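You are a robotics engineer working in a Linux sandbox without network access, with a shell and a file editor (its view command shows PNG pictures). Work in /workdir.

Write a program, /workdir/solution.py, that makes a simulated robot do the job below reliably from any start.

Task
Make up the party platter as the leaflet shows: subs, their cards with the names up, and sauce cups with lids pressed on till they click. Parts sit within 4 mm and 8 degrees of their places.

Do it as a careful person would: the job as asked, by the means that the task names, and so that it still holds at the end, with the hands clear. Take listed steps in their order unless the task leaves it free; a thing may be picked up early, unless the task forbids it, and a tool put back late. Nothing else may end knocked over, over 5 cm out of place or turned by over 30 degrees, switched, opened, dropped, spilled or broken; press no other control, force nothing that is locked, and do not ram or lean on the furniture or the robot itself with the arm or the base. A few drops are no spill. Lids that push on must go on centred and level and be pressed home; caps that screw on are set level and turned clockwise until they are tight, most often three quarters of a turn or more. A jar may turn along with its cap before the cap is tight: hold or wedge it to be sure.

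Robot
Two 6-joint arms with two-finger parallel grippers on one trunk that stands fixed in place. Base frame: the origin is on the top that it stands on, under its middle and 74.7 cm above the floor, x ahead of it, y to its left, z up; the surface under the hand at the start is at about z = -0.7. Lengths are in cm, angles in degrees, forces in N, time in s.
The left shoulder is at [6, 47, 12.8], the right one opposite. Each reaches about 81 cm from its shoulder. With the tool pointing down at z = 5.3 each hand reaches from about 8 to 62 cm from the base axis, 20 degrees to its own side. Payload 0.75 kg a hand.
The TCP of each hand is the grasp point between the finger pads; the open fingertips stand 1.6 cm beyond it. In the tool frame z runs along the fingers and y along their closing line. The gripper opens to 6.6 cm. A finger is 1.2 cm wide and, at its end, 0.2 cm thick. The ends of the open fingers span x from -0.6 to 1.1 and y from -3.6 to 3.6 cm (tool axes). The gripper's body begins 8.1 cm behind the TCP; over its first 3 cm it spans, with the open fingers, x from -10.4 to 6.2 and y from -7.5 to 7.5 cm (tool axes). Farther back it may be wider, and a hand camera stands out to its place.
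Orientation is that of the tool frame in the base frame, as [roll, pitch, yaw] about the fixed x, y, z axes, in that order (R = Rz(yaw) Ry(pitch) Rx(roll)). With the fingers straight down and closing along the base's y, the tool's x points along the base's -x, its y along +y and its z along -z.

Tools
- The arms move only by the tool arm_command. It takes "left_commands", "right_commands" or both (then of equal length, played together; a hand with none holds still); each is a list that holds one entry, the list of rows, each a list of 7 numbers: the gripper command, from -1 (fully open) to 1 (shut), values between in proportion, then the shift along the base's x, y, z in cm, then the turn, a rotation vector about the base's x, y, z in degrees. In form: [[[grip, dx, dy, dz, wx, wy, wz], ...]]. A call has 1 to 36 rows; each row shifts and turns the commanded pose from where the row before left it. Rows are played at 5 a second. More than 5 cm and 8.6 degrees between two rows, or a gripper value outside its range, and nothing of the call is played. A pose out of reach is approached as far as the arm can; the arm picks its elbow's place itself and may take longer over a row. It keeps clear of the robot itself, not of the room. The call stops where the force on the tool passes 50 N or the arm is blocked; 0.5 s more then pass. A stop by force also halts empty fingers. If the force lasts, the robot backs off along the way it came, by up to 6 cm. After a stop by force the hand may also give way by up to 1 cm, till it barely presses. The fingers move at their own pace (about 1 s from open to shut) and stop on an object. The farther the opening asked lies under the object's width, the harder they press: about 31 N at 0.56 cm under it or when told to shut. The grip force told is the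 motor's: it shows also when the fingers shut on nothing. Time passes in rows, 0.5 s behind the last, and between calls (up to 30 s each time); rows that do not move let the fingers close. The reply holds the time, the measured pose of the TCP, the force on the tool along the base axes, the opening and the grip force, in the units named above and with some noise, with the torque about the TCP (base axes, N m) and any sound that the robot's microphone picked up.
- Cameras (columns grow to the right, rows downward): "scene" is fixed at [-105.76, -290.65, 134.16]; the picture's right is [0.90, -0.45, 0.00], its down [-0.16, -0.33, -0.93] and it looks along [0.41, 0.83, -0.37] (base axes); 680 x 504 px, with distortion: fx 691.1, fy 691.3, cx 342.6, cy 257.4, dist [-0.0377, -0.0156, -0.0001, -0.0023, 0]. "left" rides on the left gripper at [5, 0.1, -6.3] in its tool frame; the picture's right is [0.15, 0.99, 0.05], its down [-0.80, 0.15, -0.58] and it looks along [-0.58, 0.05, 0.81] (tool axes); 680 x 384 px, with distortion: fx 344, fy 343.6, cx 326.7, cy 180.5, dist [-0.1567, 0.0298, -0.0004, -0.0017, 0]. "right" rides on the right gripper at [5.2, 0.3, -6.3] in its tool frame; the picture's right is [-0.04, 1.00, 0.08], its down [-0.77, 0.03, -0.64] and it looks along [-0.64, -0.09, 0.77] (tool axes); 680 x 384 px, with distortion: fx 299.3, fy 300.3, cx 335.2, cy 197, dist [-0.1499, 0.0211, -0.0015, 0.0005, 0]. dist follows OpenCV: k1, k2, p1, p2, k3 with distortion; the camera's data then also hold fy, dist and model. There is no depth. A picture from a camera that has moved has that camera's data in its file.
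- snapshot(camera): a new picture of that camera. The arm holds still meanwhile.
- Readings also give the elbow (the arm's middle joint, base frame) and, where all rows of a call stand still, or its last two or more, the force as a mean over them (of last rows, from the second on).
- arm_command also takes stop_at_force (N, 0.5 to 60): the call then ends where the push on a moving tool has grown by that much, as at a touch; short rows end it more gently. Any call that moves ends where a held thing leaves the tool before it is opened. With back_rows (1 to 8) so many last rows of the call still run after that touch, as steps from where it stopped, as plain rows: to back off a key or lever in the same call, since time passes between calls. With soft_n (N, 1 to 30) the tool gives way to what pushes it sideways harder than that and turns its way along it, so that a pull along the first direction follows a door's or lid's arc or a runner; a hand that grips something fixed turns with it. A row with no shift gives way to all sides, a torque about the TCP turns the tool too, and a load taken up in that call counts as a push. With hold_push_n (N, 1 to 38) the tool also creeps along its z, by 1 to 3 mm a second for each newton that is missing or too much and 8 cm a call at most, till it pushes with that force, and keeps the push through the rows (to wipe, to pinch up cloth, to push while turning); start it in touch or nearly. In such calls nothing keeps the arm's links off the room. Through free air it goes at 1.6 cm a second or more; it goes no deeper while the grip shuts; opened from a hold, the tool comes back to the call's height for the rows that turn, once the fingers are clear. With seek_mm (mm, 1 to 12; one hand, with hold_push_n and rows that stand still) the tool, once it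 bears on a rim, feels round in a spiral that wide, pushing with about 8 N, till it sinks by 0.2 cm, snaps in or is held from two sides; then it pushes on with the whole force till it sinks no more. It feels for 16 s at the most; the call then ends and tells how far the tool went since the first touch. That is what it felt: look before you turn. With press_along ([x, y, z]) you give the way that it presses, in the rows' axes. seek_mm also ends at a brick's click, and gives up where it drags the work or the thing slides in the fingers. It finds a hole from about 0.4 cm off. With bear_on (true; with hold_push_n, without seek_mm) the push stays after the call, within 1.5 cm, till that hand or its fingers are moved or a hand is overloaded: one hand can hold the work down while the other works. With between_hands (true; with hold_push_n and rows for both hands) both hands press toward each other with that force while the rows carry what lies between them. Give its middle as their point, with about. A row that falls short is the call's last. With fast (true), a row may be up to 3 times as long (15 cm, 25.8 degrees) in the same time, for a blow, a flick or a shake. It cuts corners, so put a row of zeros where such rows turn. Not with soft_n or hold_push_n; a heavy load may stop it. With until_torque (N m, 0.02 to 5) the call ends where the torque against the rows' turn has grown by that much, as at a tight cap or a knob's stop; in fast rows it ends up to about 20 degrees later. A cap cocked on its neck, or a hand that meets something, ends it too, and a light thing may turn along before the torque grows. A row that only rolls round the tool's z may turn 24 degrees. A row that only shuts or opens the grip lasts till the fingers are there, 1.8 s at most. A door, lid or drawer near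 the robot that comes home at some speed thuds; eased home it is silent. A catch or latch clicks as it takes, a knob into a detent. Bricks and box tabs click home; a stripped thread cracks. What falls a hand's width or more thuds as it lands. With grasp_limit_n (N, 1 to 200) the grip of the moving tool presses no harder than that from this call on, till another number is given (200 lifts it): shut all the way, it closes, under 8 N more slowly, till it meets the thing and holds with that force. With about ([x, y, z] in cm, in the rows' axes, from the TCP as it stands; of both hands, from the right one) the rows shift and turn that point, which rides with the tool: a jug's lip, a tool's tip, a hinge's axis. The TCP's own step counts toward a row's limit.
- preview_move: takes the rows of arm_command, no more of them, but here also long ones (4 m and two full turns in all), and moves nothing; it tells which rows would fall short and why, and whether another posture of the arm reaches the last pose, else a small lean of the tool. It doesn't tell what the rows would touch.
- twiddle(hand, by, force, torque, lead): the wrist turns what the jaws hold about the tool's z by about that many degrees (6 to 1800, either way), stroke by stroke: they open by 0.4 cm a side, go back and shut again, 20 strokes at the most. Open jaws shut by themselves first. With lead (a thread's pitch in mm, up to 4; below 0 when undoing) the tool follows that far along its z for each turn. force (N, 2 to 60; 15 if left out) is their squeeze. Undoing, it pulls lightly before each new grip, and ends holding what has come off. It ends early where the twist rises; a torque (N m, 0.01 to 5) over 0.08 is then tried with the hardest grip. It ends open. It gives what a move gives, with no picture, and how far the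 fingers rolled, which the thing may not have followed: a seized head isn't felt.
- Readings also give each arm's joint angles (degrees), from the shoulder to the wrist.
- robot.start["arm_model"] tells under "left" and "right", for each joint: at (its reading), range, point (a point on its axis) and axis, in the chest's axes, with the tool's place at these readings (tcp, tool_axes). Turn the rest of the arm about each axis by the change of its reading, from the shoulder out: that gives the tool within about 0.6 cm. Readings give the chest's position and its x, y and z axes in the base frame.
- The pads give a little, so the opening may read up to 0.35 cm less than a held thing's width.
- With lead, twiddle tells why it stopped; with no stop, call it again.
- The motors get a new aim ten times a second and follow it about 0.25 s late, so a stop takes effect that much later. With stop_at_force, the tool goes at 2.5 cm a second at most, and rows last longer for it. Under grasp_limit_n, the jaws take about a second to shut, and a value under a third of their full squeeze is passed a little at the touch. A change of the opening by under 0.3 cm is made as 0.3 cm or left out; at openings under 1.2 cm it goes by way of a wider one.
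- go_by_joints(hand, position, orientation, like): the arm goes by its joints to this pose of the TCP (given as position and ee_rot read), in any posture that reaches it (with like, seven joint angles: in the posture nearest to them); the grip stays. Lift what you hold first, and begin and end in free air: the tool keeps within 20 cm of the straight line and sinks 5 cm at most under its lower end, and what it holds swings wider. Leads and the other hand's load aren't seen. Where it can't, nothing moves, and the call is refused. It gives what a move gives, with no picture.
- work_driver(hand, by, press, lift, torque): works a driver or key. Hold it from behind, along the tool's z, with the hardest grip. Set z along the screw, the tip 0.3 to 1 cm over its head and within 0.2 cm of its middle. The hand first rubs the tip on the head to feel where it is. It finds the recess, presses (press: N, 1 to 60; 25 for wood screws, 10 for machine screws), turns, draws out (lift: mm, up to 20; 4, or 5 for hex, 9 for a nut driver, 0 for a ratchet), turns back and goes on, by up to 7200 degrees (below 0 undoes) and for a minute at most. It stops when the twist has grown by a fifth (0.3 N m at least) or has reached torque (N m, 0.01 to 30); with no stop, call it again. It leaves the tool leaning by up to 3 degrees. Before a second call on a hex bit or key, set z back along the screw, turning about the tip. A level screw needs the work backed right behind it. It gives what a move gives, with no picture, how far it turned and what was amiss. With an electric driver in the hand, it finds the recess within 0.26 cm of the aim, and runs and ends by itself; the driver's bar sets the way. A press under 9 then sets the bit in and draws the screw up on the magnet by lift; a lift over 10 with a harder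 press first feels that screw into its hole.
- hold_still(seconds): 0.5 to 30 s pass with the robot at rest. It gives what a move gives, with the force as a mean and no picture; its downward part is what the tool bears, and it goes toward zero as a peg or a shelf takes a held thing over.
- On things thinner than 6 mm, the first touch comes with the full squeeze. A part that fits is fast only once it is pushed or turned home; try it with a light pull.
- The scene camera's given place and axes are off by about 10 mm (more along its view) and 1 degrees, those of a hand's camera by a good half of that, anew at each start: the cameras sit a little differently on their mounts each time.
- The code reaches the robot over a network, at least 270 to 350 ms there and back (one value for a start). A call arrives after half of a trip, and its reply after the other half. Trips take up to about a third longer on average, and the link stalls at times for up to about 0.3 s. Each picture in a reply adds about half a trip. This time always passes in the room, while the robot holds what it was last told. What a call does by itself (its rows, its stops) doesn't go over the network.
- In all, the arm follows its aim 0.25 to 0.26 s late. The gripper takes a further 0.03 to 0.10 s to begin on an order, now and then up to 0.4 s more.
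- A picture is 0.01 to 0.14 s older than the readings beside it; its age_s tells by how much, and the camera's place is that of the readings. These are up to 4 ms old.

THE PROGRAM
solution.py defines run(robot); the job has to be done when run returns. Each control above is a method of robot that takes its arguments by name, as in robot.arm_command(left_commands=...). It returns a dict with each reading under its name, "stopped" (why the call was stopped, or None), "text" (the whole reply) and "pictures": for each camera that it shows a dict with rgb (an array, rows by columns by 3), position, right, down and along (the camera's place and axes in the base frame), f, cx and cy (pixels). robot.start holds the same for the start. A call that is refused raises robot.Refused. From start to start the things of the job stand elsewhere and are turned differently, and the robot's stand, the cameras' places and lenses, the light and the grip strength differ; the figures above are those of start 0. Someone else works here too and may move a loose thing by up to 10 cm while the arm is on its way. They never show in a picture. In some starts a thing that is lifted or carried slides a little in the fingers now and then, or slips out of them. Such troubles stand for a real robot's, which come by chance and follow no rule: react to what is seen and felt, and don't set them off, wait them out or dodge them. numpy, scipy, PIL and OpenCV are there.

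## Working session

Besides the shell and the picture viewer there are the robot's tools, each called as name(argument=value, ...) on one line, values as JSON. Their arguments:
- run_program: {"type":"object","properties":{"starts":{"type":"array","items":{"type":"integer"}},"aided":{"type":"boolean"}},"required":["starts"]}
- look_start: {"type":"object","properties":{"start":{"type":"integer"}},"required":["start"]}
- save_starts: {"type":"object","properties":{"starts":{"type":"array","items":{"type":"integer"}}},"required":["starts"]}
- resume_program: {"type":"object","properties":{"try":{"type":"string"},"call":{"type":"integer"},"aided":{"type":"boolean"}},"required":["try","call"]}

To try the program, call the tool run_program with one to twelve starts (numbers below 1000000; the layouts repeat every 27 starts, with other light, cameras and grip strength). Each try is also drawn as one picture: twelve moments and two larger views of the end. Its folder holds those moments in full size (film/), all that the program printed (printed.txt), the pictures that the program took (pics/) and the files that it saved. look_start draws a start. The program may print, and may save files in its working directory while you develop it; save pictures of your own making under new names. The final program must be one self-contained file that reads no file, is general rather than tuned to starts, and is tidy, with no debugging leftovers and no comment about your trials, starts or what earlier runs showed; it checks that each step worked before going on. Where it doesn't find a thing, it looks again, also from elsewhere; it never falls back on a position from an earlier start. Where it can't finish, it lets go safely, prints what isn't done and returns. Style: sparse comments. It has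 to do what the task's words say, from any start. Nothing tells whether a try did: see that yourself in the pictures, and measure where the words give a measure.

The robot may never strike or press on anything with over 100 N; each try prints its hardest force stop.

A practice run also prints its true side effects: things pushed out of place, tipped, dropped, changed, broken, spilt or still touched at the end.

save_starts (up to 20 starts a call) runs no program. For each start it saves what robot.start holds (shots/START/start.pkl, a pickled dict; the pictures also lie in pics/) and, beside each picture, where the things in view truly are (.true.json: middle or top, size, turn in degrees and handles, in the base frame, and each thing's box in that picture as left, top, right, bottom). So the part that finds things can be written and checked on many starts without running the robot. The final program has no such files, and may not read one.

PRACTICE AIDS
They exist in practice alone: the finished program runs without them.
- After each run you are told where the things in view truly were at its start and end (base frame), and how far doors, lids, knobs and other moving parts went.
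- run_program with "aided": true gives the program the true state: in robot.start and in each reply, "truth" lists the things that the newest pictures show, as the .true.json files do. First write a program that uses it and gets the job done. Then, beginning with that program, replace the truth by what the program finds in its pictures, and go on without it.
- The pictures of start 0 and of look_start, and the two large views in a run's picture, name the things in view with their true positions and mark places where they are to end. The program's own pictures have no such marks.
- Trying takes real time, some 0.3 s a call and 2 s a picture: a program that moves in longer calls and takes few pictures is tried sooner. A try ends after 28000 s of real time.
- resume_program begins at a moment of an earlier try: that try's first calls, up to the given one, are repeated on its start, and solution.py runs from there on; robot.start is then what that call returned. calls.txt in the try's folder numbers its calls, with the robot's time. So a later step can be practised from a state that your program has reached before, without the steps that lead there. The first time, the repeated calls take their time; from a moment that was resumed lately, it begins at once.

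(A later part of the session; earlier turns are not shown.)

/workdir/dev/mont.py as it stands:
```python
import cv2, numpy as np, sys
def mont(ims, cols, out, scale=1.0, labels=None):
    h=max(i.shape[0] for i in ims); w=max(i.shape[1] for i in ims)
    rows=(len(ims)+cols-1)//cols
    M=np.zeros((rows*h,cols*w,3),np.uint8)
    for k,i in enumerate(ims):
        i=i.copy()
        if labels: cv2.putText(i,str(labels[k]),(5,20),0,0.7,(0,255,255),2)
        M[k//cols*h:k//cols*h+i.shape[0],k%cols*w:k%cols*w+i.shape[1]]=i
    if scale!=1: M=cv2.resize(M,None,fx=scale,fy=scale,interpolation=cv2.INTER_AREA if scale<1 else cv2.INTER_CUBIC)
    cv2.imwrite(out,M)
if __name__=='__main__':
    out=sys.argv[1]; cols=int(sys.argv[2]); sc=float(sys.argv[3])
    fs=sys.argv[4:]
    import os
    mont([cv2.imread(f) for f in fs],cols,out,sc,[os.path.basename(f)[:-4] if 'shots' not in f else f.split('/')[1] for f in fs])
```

```bash
cd /workdir; f=$(ls -d runs/*|tail -1)/out.txt; grep -v "platter_in\|confirm" $f | cut -c1-140 | uniq | head -120; tail -3 $f
```

```text
306 make_leg == ham card right cost 3.1 last True at [ 42.07 -28.56   3.48] lean 36 t 0
314       move 6 [-0.05  0.03 -0.12 -0.17 -0.24  0.22] F [ 6.  5. -2.] 
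320     check_hold ham card r 1 92 0.89 [ 0.09  0.08  0.05 -0.32 -1.29 -0.1 ] | err [-0.    0.16  0.03] yaw 0 tilt 1/0
324       move 6 [ 0.06  0.02  0.61  0.43 -0.02  0.03] F [ 0. -0.  5.] 
328       move 6 [ 0.13  0.03  0.62  0.53 -0.02 -0.47] F [2. 0. 6.] 
332       move 6 [ 0.08  0.05  0.64  0.42 -0.21 -0.4 ] F [-0. -1.  6.] 
336       move 6 [ 0.09 -0.05  0.13  0.14 -0.2  -0.06] F [0. 1. 2.] 
337       move 13 [ 0.04 -0.    0.15  0.31 -0.06 -0.18] F [-8. -7. -0.] 
338       move 4 [ 0.09 -0.05  0.15  0.12  0.01  0.  ] F [-8. -8. -0.] 
340     check_hold ham card r 1 94 0.98 [ 0.04 -0.08  0.01  0.6  -0.62  0.06] | err [0.06 0.16 0.03] yaw 1 tilt 1/2
340 release w 0.15
344 make_leg == turkey card right cost 0.9 last True at [ 51.3  -30.44   3.46] lean 9 t 647.0
352       move 6 [-0.05  0.1   0.06  0.21  0.    0.16] F [0. 0. 2.] 
359     check_hold turkey card r 1 101 0.97 [-0.05 -0.05  0.1   0.4   0.97  0.24] | err [-0.05  0.09  0.03] yaw 1 tilt 1/0
363       move 6 [ 0.13  0.08  0.59  0.46 -0.04  0.16] F [ 1. -0. 10.] 
367       move 6 [-0.01 -0.05 -0.27  0.1   0.26  0.14] F [-1.  0.  3.] 
368       move 13 [-0.14  0.15 -0.2   0.02  0.12  0.44] F [-8. -7. -1.] 
369       move 4 [-0.03  0.09  0.01  0.25  0.03  0.12] F [-4. -4.  2.] 
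371     check_hold turkey card r 1 100 1.0 [-0.04 -0.    0.06 -0.57  0.9  -0.2 ] | err [-0.05  0.16 -0.02] yaw 0 tilt 1/1
371 release w 0.15
375 make_leg == veggie card right cost 0.2 last True at [ 46.7  -29.48   3.43] lean 1 t 709.4
383       move 6 [-0.11  0.04 -0.   -0.04  0.18  0.14] F [0. 0. 2.] 
389     check_hold veggie card r 1 136 1.0 [ 0.03  0.06 -0.01  0.52 -0.38  0.24] | err [ 0.19  0.15 -0.05] yaw 1 tilt 0/0
393       move 6 [ 0.1   0.    0.07 -0.1  -0.03  0.12] F [-0. -0.  2.] 
394       move 13 [ 0.07 -0.03 -0.1  -0.05  0.11 -0.11] F [ 7.  6. -0.] 
395       move 4 [-0.01  0.03 -0.04 -0.08  0.01  0.43] F [ 7.  7. -0.] 
397     check_hold veggie card r 1 126 0.98 [-0.01 -0.05  0.05 -0.97  0.09 -0.04] | err [ 0.14  0.18 -0.02] yaw 0 tilt 1/1
397 release w 0.15
Trying again: the veggie card doesn't show in its place
401 make_leg == veggie card right cost 0.2 last True at [ 47.12 -14.15   3.58] lean 0 t 759.5
409       move 6 [-0.06 -0.11 -0.1  -0.23  0.12  0.26] F [-2. -2.  0.] 
416     check_hold veggie card r 1 139 0.98 [0.   0.06 0.02 0.56 0.01 0.39] | err [ 0.19  0.22 -0.04] yaw 1 tilt 1/0
420       move 6 [-0.06 -0.03 -0.   -0.11  0.21 -0.14] F [-1. -1.  1.] 
421       move 13 [-0.06  0.03 -0.12 -0.23  0.03  0.17] F [ 7.  6. -0.] 
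422       move 4 [-0.06  0.05 -0.09 -0.11  0.03  0.14] F [ 7.  6. -1.] 
424     check_hold veggie card r 1 131 0.96 [ 0.01 -0.03  0.03 -0.53 -0.21 -0.04] | err [ 0.14  0.1  -0.08] yaw 1 tilt 1/1
424 release w 0.15
428 make_leg == marinara cup right cost 0.9 last True at [ 28.84 -60.51   0.91] lean 0 t 810.1
436       move 5 [ 0.04  0.07  0.04 -0.24 -0.04 -0.23] F [-0. -1.  2.] 
444     check_hold marinara cup r 1 94 0.86 [-0.04  0.01  0.02  0.54 -0.01  0.  ] | err [-0.07 -0.07  0.04] yaw 0 tilt 0/0
446 find_platter_again 
Traceback (most recent call last):
  File "solution.py", line 2034, in run
    job.work(steps)
    ~~~~~~~~^^^^^^^
  File "solution.py", line 1921, in work
    self.fill(max(empty, key=lambda place: self.best_leg(place).cost))
    ~~~~~~~~~^^^^^^^^^^^^^^^^^^^^^^^^^^^^^^^^^^^^^^^^^^^^^^^^^^^^^^^^^
  File "solution.py", line 1911, in fill
    self.make_leg(self.best_leg(place), place)
    ~~~~~~~~~~~~~^^^^^^^^^^^^^^^^^^^^^^^^^^^^^
  File "solution.py", line 1993, in f
    return f0(*a, **k)
  File "solution.py", line 1884, in make_leg
    (self.slot_in if isinstance(part, Card) else self.set_in)(arm, place)
    ~~~~~~~~~~~~~~~~~~~~~~~~~~~~~~~~~~~~~~~~~~~~~~~~~~~~~~~~~^^^^^^^^^^^^
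  File "solution.py", line 1723, in set_in
    platter = self.hover(arm, place)
  File "solution.py", line 1717, in hover
    self.find_platter_again()
    ~~~~~~~~~~~~~~~~~~~~~~~^^
  File "solution.py", line 1993, in f
    return f0(*a, **k)
  File "solution.py", line 1598, in find_platter_again
    raise Failure("the platter can't be found again")
<run_path>.Failure: the platter can't be found again
  File "solution.py", line 1598, in find_platter_again
    raise Failure("the platter can't be found again")
<run_path>.Failure: the platter can't be found again
```

```bash
cd /workdir/runs/023_start0; awk '$1>=399 && $1<=401 || $1>=440' out.txt | grep -v "^ " | cut -c1-130 | head -20; python3 ../../dev/mont.py /tmp/m.png 2 1 ov/0443_p* ov/0444_p* ov/0448_p* ov/0450_p*
```

```text
401     platter_in  r 1 40 0.69 [ 0.05 -0.05  0.04 -0.02  0.06  0.05] | err [ 0.06 -0.04  0.04] yaw 0 tilt 0/0
401     platter_in  l 1 11 0.92 [ 0.04  0.05  0.01 -0.01  0.01 -0.06] | err [0.04 0.06 0.01] yaw 0 tilt 0/0
401     confirm veggie card r 1 98 0.63 [-0.06  0.22  0.38 -0.73  1.38 -0.36] | err [-0.21  0.36  0.45] yaw -0 tilt 2/5
Trying again: the veggie card doesn't show in its place
401 make_leg == veggie card right cost 0.2 last True at [ 47.12 -14.15   3.58] lean 0 t 759.5
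444     platter_in  r 1 14 1.0 [-0.    0.07  0.02  0.04  0.01 -0.01] | err [-0.03 -0.04  0.02] yaw 1 tilt 0/0
444     platter_in  l 1 35 0.45 [ 0.46  0.15  0.05 -0.03  0.06  0.17] | err [0.43 0.04 0.05] yaw 1 tilt 0/0
444     check_hold marinara cup r 1 94 0.86 [-0.04  0.01  0.02  0.54 -0.01  0.  ] | err [-0.07 -0.07  0.04] yaw 0 tilt 0/0
446 find_platter_again 
448     platter_in  l 1 50 0.94 [-0.    0.06 -0.01  0.02 -0.   -0.  ] | err [-0.02 -0.05 -0.01] yaw 1 tilt 0/0
448     platter_in  l 1 14 0.18 [-0.29 -0.38  0.01  0.03  0.05 -0.6 ] | err [2.59 0.66 0.01] yaw -0 tilt 0/0
448     platter_in  l 1 14 0.18 [-0.29 -0.38  0.01  0.03  0.05 -0.6 ] | err [2.59 0.66 0.01] yaw -0 tilt 0/0
450     platter_in  l 1 45 0.85 [-0.    0.03  0.05  0.07 -0.01 -0.12] | err [-0.02 -0.08  0.05] yaw 1 tilt 0/0
450     platter_in  l 1 44 0.85 [ 0.02  0.02  0.05  0.07 -0.01  0.07] | err [-0.02 -0.08  0.05] yaw 1 tilt 0/0
450     platter_in  l 1 44 0.85 [ 0.02  0.02  0.05  0.07 -0.01  0.07] | err [-0.02 -0.08  0.05] yaw 1 tilt 0/0
452     platter_in  l 1 60 1.0 [-0.    0.11  0.01  0.02  0.06  0.04] | err [-0.03 -0.    0.01] yaw 1 tilt 0/0
452     platter_in  l 1 21 0.34 [-0.12 -0.04 -0.03 -0.21 -0.02 -0.57] | err [ 1.59  0.09 -0.03] yaw 1 tilt 0/0
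452     platter_in  l 1 21 0.34 [-0.12 -0.04 -0.03 -0.21 -0.02 -0.57] | err [ 1.59  0.09 -0.03] yaw 1 tilt 0/0
454     platter_in  l 1 69 0.96 [-0.02  0.07  0.    0.03 -0.02  0.01] | err [-0.04 -0.05  0.  ] yaw 1 tilt 0/0
454     platter_in  l 1 69 0.96 [ 0.    0.    0.    0.03 -0.02  0.02] | err [-0.04 -0.05  0.  ] yaw 1 tilt 0/0
```

View /tmp/m.png

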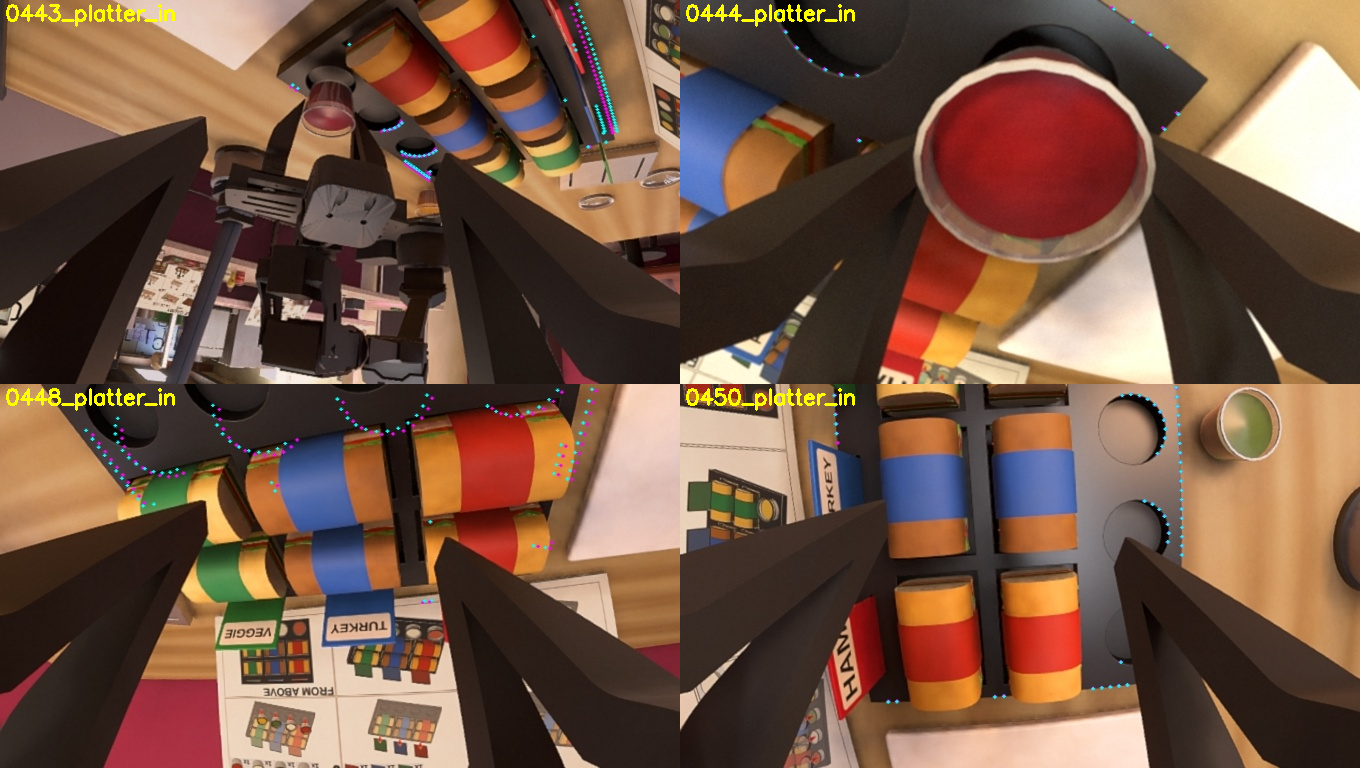

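```bash
cd /workdir && wc -l src/*.py && cat build.sh && cat src/a_geom.py src/b_vision.py
```

```text
  150 src/a_geom.py
  246 src/b_vision.py
  255 src/c_arm.py
  162 src/d_platter.py
  431 src/e_parts.py
  162 src/f_plan.py
  192 src/g_survey.py
  212 src/h_hands.py
  113 src/i_job.py
  115 src/x_harness.py
 2038 total
#!/bin/bash
# build.sh [RUN CALL]
cd /workdir; (cat src/[a-w]_*.py src/x_harness.py; if [ -n "$1" ]; then echo "RESUME = '/workdir/runs/$1/ck/$2.pkl'"; else echo "RESUME = None"; fi) > solution.py; python3 -m py_compile solution.py; rm -rf __pycache__
import copy
import itertools

import cv2
import numpy as np
from scipy import ndimage
from scipy.optimize import linear_sum_assignment
from scipy.spatial.transform import Rotation

HANDS = ("left", "right")
UP = np.array([0.0, 0.0, 1.0])


# ---------------------------------------------------------------- geometry

def unit(v):
    v = np.asarray(v, float)
    return v / np.maximum(np.linalg.norm(v, axis=-1, keepdims=True), 1e-12)


def wrap(angle, period=360.0):
    return (angle + period / 2) % period - period / 2


def turn(vector):
    return cv2.Rodrigues(np.radians(np.asarray(vector, float)))[0]


def turn_of(R):
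    return Rotation.from_matrix(R[:3, :3]).as_rotvec(degrees=True)


def rot_x(a):
    c, s = np.cos(np.radians(a)), np.sin(np.radians(a))
    return np.array([[1, 0, 0], [0, c, -s], [0, s, c]])


def rot_y(a):
    c, s = np.cos(np.radians(a)), np.sin(np.radians(a))
    return np.array([[c, 0, s], [0, 1, 0], [-s, 0, c]])


def rot_z(a):
    c, s = np.cos(np.radians(a)), np.sin(np.radians(a))
    return np.array([[c, -s, 0], [s, c, 0], [0, 0, 1]])


def pose(p=(0, 0, 0), R=None):
    T = np.eye(4)
    T[:3, 3] = p
    if R is not None:
        T[:3, :3] = R[:3, :3]
    return T


def inv(T):
    return pose(-T[:3, :3].T @ T[:3, 3], T[:3, :3].T)


def apply(T, points):
    return np.asarray(points, float) @ T[:3, :3].T + T[:3, 3]


def placed(Ts, points):
    """The points as each of the poses carries them."""
    return np.asarray(points, float) @ np.swapaxes(Ts[:, :3, :3], 1, 2) + Ts[:, None, :3, 3]


def nudge(v):
    return pose(v[:3], turn(v[3:6]))


def shifted(T, d):
    return pose(d) @ T


def difference(A, B):
    """Shift and turn, in base axes, that lead from pose B to pose A."""
    return np.r_[A[:3, 3] - B[:3, 3], turn_of(A[:3, :3] @ B[:3, :3].T)]


def moved(T, d):
    return pose(T[:3, 3] + d[:3], turn(d[3:]) @ T[:3, :3])


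def bearing(v):
    return np.degrees(np.arctan2(v[1], v[0]))


def heading(a):
    return np.array([np.cos(np.radians(a)), np.sin(np.radians(a)), 0.0])


def angle_between(a, b):
    return np.degrees(np.arccos(np.clip(unit(a) @ unit(b), -1, 1)))


def downward(yaw, pitch=0.0, roll=0.0):
    """Tool axes: fingers down, camera facing yaw, fingers swung ahead by pitch and to the left by roll."""
    return rot_z(yaw) @ rot_x(roll) @ rot_y(180 - pitch)


class Kinematics:
    """Waist, shoulder, elbow and a spherical wrist; both arms count their angles alike."""

    def __init__(self, model, chest):
        points = np.array(model["point"]) + chest
        self.shoulder = points[1]
        upper = points[3] - points[1]
        self.upper = np.linalg.norm(upper)
        self.fore = np.linalg.norm(points[5] - points[3])
        self.hand = np.linalg.norm(np.array(model["tcp"]) + chest - points[5])
        out = heading(bearing(points[5] - points[1]))
        self.crank = np.degrees(np.arctan2(upper @ out, upper[2])) - model["at"][1]
        self.limits = np.array(model["range"])[[0, 1, 3, 4, 5, 6]]

    def chain(self, q):
        """Tool pose, and a point and an axis for each joint."""
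        R0 = rot_z(q[0])
        elbow = self.shoulder + (R0 @ rot_y(q[1] + self.crank))[:, 2] * self.upper
        R2 = R0 @ rot_y(q[1] + q[2])
        wrist = elbow + R2[:, 2] * self.fore
        R3 = R2 @ rot_z(q[3])
        R5 = R3 @ rot_y(q[4]) @ rot_z(q[5])
        points = np.array([self.shoulder, self.shoulder, elbow, wrist, wrist, wrist])
        axes = np.array([UP, R0[:, 1], R0[:, 1], R2[:, 2], R3[:, 1], R5[:, 2]])
        return pose(wrist + R5[:, 2] * self.hand, R5), points, axes

    def forward(self, q):
        return self.chain(q)[0]

    def wrist(self, T):
        return T[..., :3, 3] - T[..., :3, 2] * self.hand - self.shoulder

    def inverse(self, T):
        w = self.wrist(T)
        d = np.linalg.norm(w, axis=-1)
        bend = np.arccos(np.clip((d * d - self.upper ** 2 - self.fore ** 2) / (2 * self.upper * self.fore), -1, 1))
        lean = np.arccos(w[..., 2] / d) - np.arctan2(self.fore * np.sin(bend), self.upper + self.fore * np.cos(bend))
        swing = np.arctan2(w[..., 1], w[..., 0])
        M = Rotation.from_euler("zy", -np.stack([swing, lean + bend], -1)).as_matrix() @ T[..., :3, :3]
        q = [swing, lean, bend, np.arctan2(M[..., 1, 2], M[..., 0, 2]), np.arccos(np.clip(M[..., 2, 2], -1, 1)),
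             np.arctan2(M[..., 2, 1], -M[..., 2, 0])]
        return np.degrees(np.stack(q, -1)) + [0, -self.crank, self.crank, 0, 0, 0]

    def reaches(self, T, slack, spare):
        q = self.inverse(T)
        inside = np.all((q > self.limits[:, 0] + spare) & (q < self.limits[:, 1] - spare), -1)
        near = np.linalg.norm(self.wrist(T), axis=-1) < self.upper + self.fore - slack
        return near & inside & (q[..., 2] < 160) & (q[..., 4] > 15) & (np.abs(q[..., 3]) < 100)


# ---------------------------------------------------------------- pictures and edges

def as_bytes(image):
    return np.clip(image + 0.5, 0, 255).astype(np.uint8)


class View:
    """One picture with its lens. T is the camera's pose; free is how far each pixel sees, in thirds of a cm."""

    def __init__(self, picture):
        self.rgb = np.ascontiguousarray(picture["rgb"])
        self.T = pose(picture["position"], Rotation.from_matrix(
            np.c_[picture["right"], picture["down"], picture["along"]]).as_matrix())
        self.f = np.array([picture["f"], picture.get("fy", picture["f"])])
        self.centre = np.array([picture["cx"], picture["cy"]])
        self.dist = np.array(picture.get("dist", np.zeros(5)), float)
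        self.size = np.array(self.rgb.shape[1::-1])
        self.free = np.full(self.rgb.shape[:2], 255, np.uint8)
        grey = self.rgb.astype(np.float32).mean(2)
        self.grey = as_bytes(grey)
        self.grain = 1.5 * np.median(np.abs(grey - cv2.blur(grey, (3, 3)))[::3, ::3]) + 0.2
        self.layers = {}

    def layer(self, make, *args):
        key = (make.__name__, args)
        if key not in self.layers:
            self.layers[key] = as_bytes(make(self.rgb.astype(np.float32), *args))
        return self.layers[key]

    def lens(self, P):
        """Pixels of points in the camera's axes."""
        z = np.maximum(P[..., 2], 0.05)
        x, y = P[..., 0] / z, P[..., 1] / z
        k1, k2, p1, p2, k3 = self.dist.tolist()
        r2 = np.minimum(x * x + y * y, 5.0)
        g = 1 + r2 * (k1 + r2 * (k2 + r2 * k3))
        return np.stack([x * g + 2 * p1 * x * y + p2 * (r2 + 2 * x * x),
                         y * g + p1 * (r2 + 2 * y * y) + 2 * p2 * x * y], -1) * self.f + self.centre

    def project(self, points):
        return self.lens(apply(inv(self.T), points))

    def rays(self, pixels):
        K = np.array([[self.f[0], 0, self.centre[0]], [0, self.f[1], self.centre[1]], [0, 0, 1]])
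        flat = cv2.undistortPointsIter(np.asarray(pixels, float).reshape(-1, 1, 2), K, self.dist, None, None,
                                       (cv2.TERM_CRITERIA_COUNT, 30, 0))[:, 0]
        return unit(np.c_[flat, np.ones(len(flat))]) @ self.T[:3, :3].T

    def on_level(self, pixels, z):
        d = self.rays(pixels)
        return self.T[:3, 3] + d * ((z - self.T[2, 3]) / np.minimum(d[:, 2], -0.02))[:, None]

    def clear(self, P, px=None, margin=3):
        """Which points, in the camera's axes, are in the picture and not hidden."""
        px = self.lens(P) if px is None else px
        ok = P[..., 2] > 0.46 * np.hypot(P[..., 0], P[..., 1])
        for k in (0, 1):
            ok &= (px[..., k] > margin) & (px[..., k] < self.size[k] - 1 - margin)
        at = (px * ok[..., None] + 0.5).astype(int)
        return ok & (self.free[at[..., 1], at[..., 0]] > np.minimum(3 * P[..., 2], 254))

    def sees(self, points):
        return self.clear(apply(inv(self.T), points))

    def hide(self, P, grow):
        """Notes that a convex body, given by corners in the camera's axes, hides what is behind it."""
        P = P[P[:, 2] > 0.2]
        if len(P) < 3:
            return
        hull = P[cv2.convexHull((P[:, :2] / P[:, 2:]).astype(np.float32), returnPoints=False)[:, 0]]
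        t = np.linspace(0, 1, 10, endpoint=False)[None, :, None]
        rim = (hull[:, None] * (1 - t) + np.roll(hull, -1, 0)[:, None] * t).reshape(-1, 3)
        px = np.round(np.clip(self.lens(rim), -5000, 5000)).astype(np.int32)
        shadow, depth = np.full_like(self.free, 255), int(min(3 * P[:, 2].mean(), 255))
        cv2.fillPoly(shadow, [px], depth)
        cv2.polylines(shadow, [px], True, depth, 2 * grow)
        self.free = np.minimum(self.free, shadow)

    def without(self, solids):
        """The same view with what the solids hide left out."""
        view = copy.copy(self)
        for solid in solids:
            view.hide(apply(inv(self.T), solid.corners()), 4)
        return view

    def probe(self, image, points):
        """The image's values at the points, and which of the points are in sight."""
        P = apply(inv(self.T), points).astype(np.float32)
        px = self.lens(P)
        return sample(image, px), self.clear(P, px)


def sample(image, px):
    px = np.asarray(px, np.float32)
    flat = px.reshape(len(px), -1, 2)
    out = cv2.remap(image, flat[..., 0], flat[..., 1], cv2.INTER_LINEAR, borderMode=cv2.BORDER_REPLICATE)
    return out.reshape(px.shape[:-1] + image.shape[2:]).astype(np.float32)


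class Edges:
    """Points on a model's edges with the edges' direction and a direction towards their brighter side."""

    def __init__(self, points, along, bright):
        self.points = np.asarray(points, float)
        self.along = np.broadcast_to(along, self.points.shape).astype(float)
        self.bright = np.broadcast_to(bright, self.points.shape).astype(float)

    def __len__(self):
        return len(self.points)

    def __getitem__(self, keep):
        return Edges(self.points[keep], self.along[keep], self.bright[keep])

    def scaled(self, factor):
        return Edges(self.points * factor, self.along, self.bright)

    def facing(self, eye):
        return np.sum(unit(eye - self.points) * self.bright, 1)

    def placed(self, T):
        return Edges(apply(T, self.points), self.along @ T[:3, :3].T, self.bright @ T[:3, :3].T)

    @staticmethod
    def join(parts):
        return Edges(*(np.vstack([getattr(p, name) for p in parts]) for name in ("points", "along", "bright")))

    @staticmethod
    def line(a, b, bright, count, inset=0.06):
        a, b = np.array(a, float), np.array(b, float)
        return Edges(a + np.linspace(inset, 1 - inset, count)[:, None] * (b - a), unit(b - a), bright)

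    @staticmethod
    def circle(centre, radius, count, sign=1):
        a = np.linspace(0, 2 * np.pi, count, endpoint=False)
        out = np.c_[np.cos(a), np.sin(a), 0 * a]
        return Edges(np.array(centre) + radius * out, np.cross(UP, out), sign * out)

    @staticmethod
    def rectangle(centre, half, density):
        (x, y, z), (a, b) = centre, half
        return Edges.join(
            [Edges.line((x - a, y + s * b, z), (x + a, y + s * b, z), (0, s, 0), int(density * a) + 1) for s in (1, -1)]
            + [Edges.line((x + s * a, y - b, z), (x + s * a, y + b, z), (s, 0, 0), int(density * b) + 1,
                          0.06 if b > 1 else 0.5) for s in (1, -1)])

    def pixels(self, view):
        """Pixels and unit normals, towards the brighter side, of edges in the camera's axes."""
        px, ahead, aside = view.lens(self.points + 0.02 * np.array([0 * self.along, self.along, self.bright]))
        n = unit(ahead - px)[:, ::-1] * [-1, 1]
        return px, n * np.where(np.sum(n * (aside - px), 1) < 0, -1, 1)[:, None]


def edge_response(image, px, n, reach, ridge=False):
    """Strength of a step (or of a bright line) at each half pixel along the normals."""
    steps = np.arange(-2 * reach - 12, 2 * reach + 13) / 2
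    t = np.c_[-n[:, 1], n[:, 0]]
    grid = px[:, None, None] + steps[None, :, None, None] * n[:, None, None] \
        + np.array([-2.0, -1.0, 0.0, 1.0, 2.0])[None, None, :, None] * t[:, None, None]
    profile = sample(image, grid).mean(2)
    if ridge:
        smooth = ndimage.gaussian_filter1d(profile, 1.6, axis=1)
        sides = [smooth - np.roll(ndimage.minimum_filter1d(smooth, 9, axis=1), k, 1) for k in (7, -7)]
        response = np.minimum(-12 * ndimage.gaussian_filter1d(profile, 2.6, axis=1, order=2), np.minimum(*sides))
    else:
        response = 6 * ndimage.gaussian_filter1d(profile, 1.6, axis=1, order=1)
    return steps[11:-11], response[:, 11:-11]


def find_edges(image, px, n, reach, least, ridge=False):
    """Offsets along the normals of the likeliest edges, and their weights (0 where there is none)."""
    steps, g = edge_response(image, px, n, reach, ridge)
    mid = g[:, 1:-1]
    peak = (mid >= g[:, :-2]) & (mid > g[:, 2:]) & (mid > least)
    score = np.where(peak, np.sqrt(np.abs(mid)) * np.exp(-0.8 * (steps[1:-1] / reach) ** 2), 0)
    k = score.argmax(1) + 1
    rows = np.arange(len(px))
    a, b, c = g[rows, k - 1], g[rows, k], g[rows, k + 1]
    offset = steps[k] + 0.25 * (a - c) / np.minimum(a - 2 * b + c, -1e-6)
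    found = score.max(1) > 0
    return np.where(found, offset, 0), np.where(found, np.minimum(1, b / (4 * least)), 0)


class Fit:
    """A model's pose, with what speaks for it."""

    def __init__(self, T):
        self.T = T
        self.tried = self.hits = self.least_share = 0
        self.information = np.zeros((6, 6))

    @property
    def share(self):
        return self.hits / max(self.tried, 1)

    @property
    def merit(self):
        return self.hits * self.share


def slopes(view, T, points, normals):
    """How far model points move along their normals in the picture for each nudge of the model's pose."""
    P = apply(T, points)
    px = view.lens(P + 1e-3 * np.r_[np.zeros((1, 3)), T[:3, :3].T][:, None])
    g = np.sum((px[1:] - px[0]) * normals, 2).T / 1e-3
    return px[0], np.c_[g, np.radians(np.cross(points, g))]


def match_edges(view, model, T, reach):
    """Rows of model point, matching pixel, normal and weight, and the number of points tried."""
    found, tried = [np.zeros((0, 8))], 0
    for edges, image, least, ridge in model(view, inv(T)[:3, 3]):
        edges = edges[view.clear(apply(T, edges.points))]
        if len(edges):
            px, n = edges.placed(T).pixels(view)
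            offset, weight = find_edges(image, px, n, reach, least, ridge)
            found.append(np.c_[edges.points, px + offset[:, None] * n, n, weight][weight > 0])
            tried += len(edges)
    return np.vstack(found), tried


def fit_edges(views, model, T, spread, reaches, start=None):
    """Pulls a model onto the pictures. model(view, eye) lists (edges, image, least strength, ridge)."""
    fit = Fit(T if start is None else start)
    prior = np.linalg.inv(spread) if np.ndim(spread) == 2 else np.diag(1 / np.square(spread))
    for reach in reaches:
        matches = [match_edges(view, model, inv(view.T) @ fit.T, reach) for view in views]
        fit.tried, fit.hits = sum(tried for _, tried in matches), 0
        if sum(len(found) for found, _ in matches) < 6:
            break
        every = np.vstack([found for found, _ in matches])
        for width in (0.6, 0.35, 0.2, 0.15):
            px, J = map(np.vstack, zip(*(slopes(view, inv(view.T) @ fit.T, found[:, :3], found[:, 5:7])
                                         for view, (found, _) in zip(views, matches))))
            miss = np.sum((every[:, 3:5] - px) * every[:, 5:7], 1)
            scale = max(width * reach, 0.6)
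            w = every[:, 7] / (1 + (miss / scale) ** 2) ** 2 / scale ** 2
            fit.information = J.T @ (J * w[:, None])
            gone = inv(T) @ fit.T
            pull = prior @ np.r_[gone[:3, 3], turn_of(gone)]
            fit.T = fit.T @ nudge(np.linalg.solve(fit.information + prior, J.T @ (w * miss) - pull))
        fit.hits = int(np.sum(np.abs(miss) < max(1.2, 0.3 * reach)))
        near = np.split(np.abs(miss) < 2.5, np.cumsum([len(found) for found, _ in matches]))
        fit.least_share = min((hit.sum() + 3) / (tried + 4) for hit, (_, tried) in zip(near, matches))
    return fit
```

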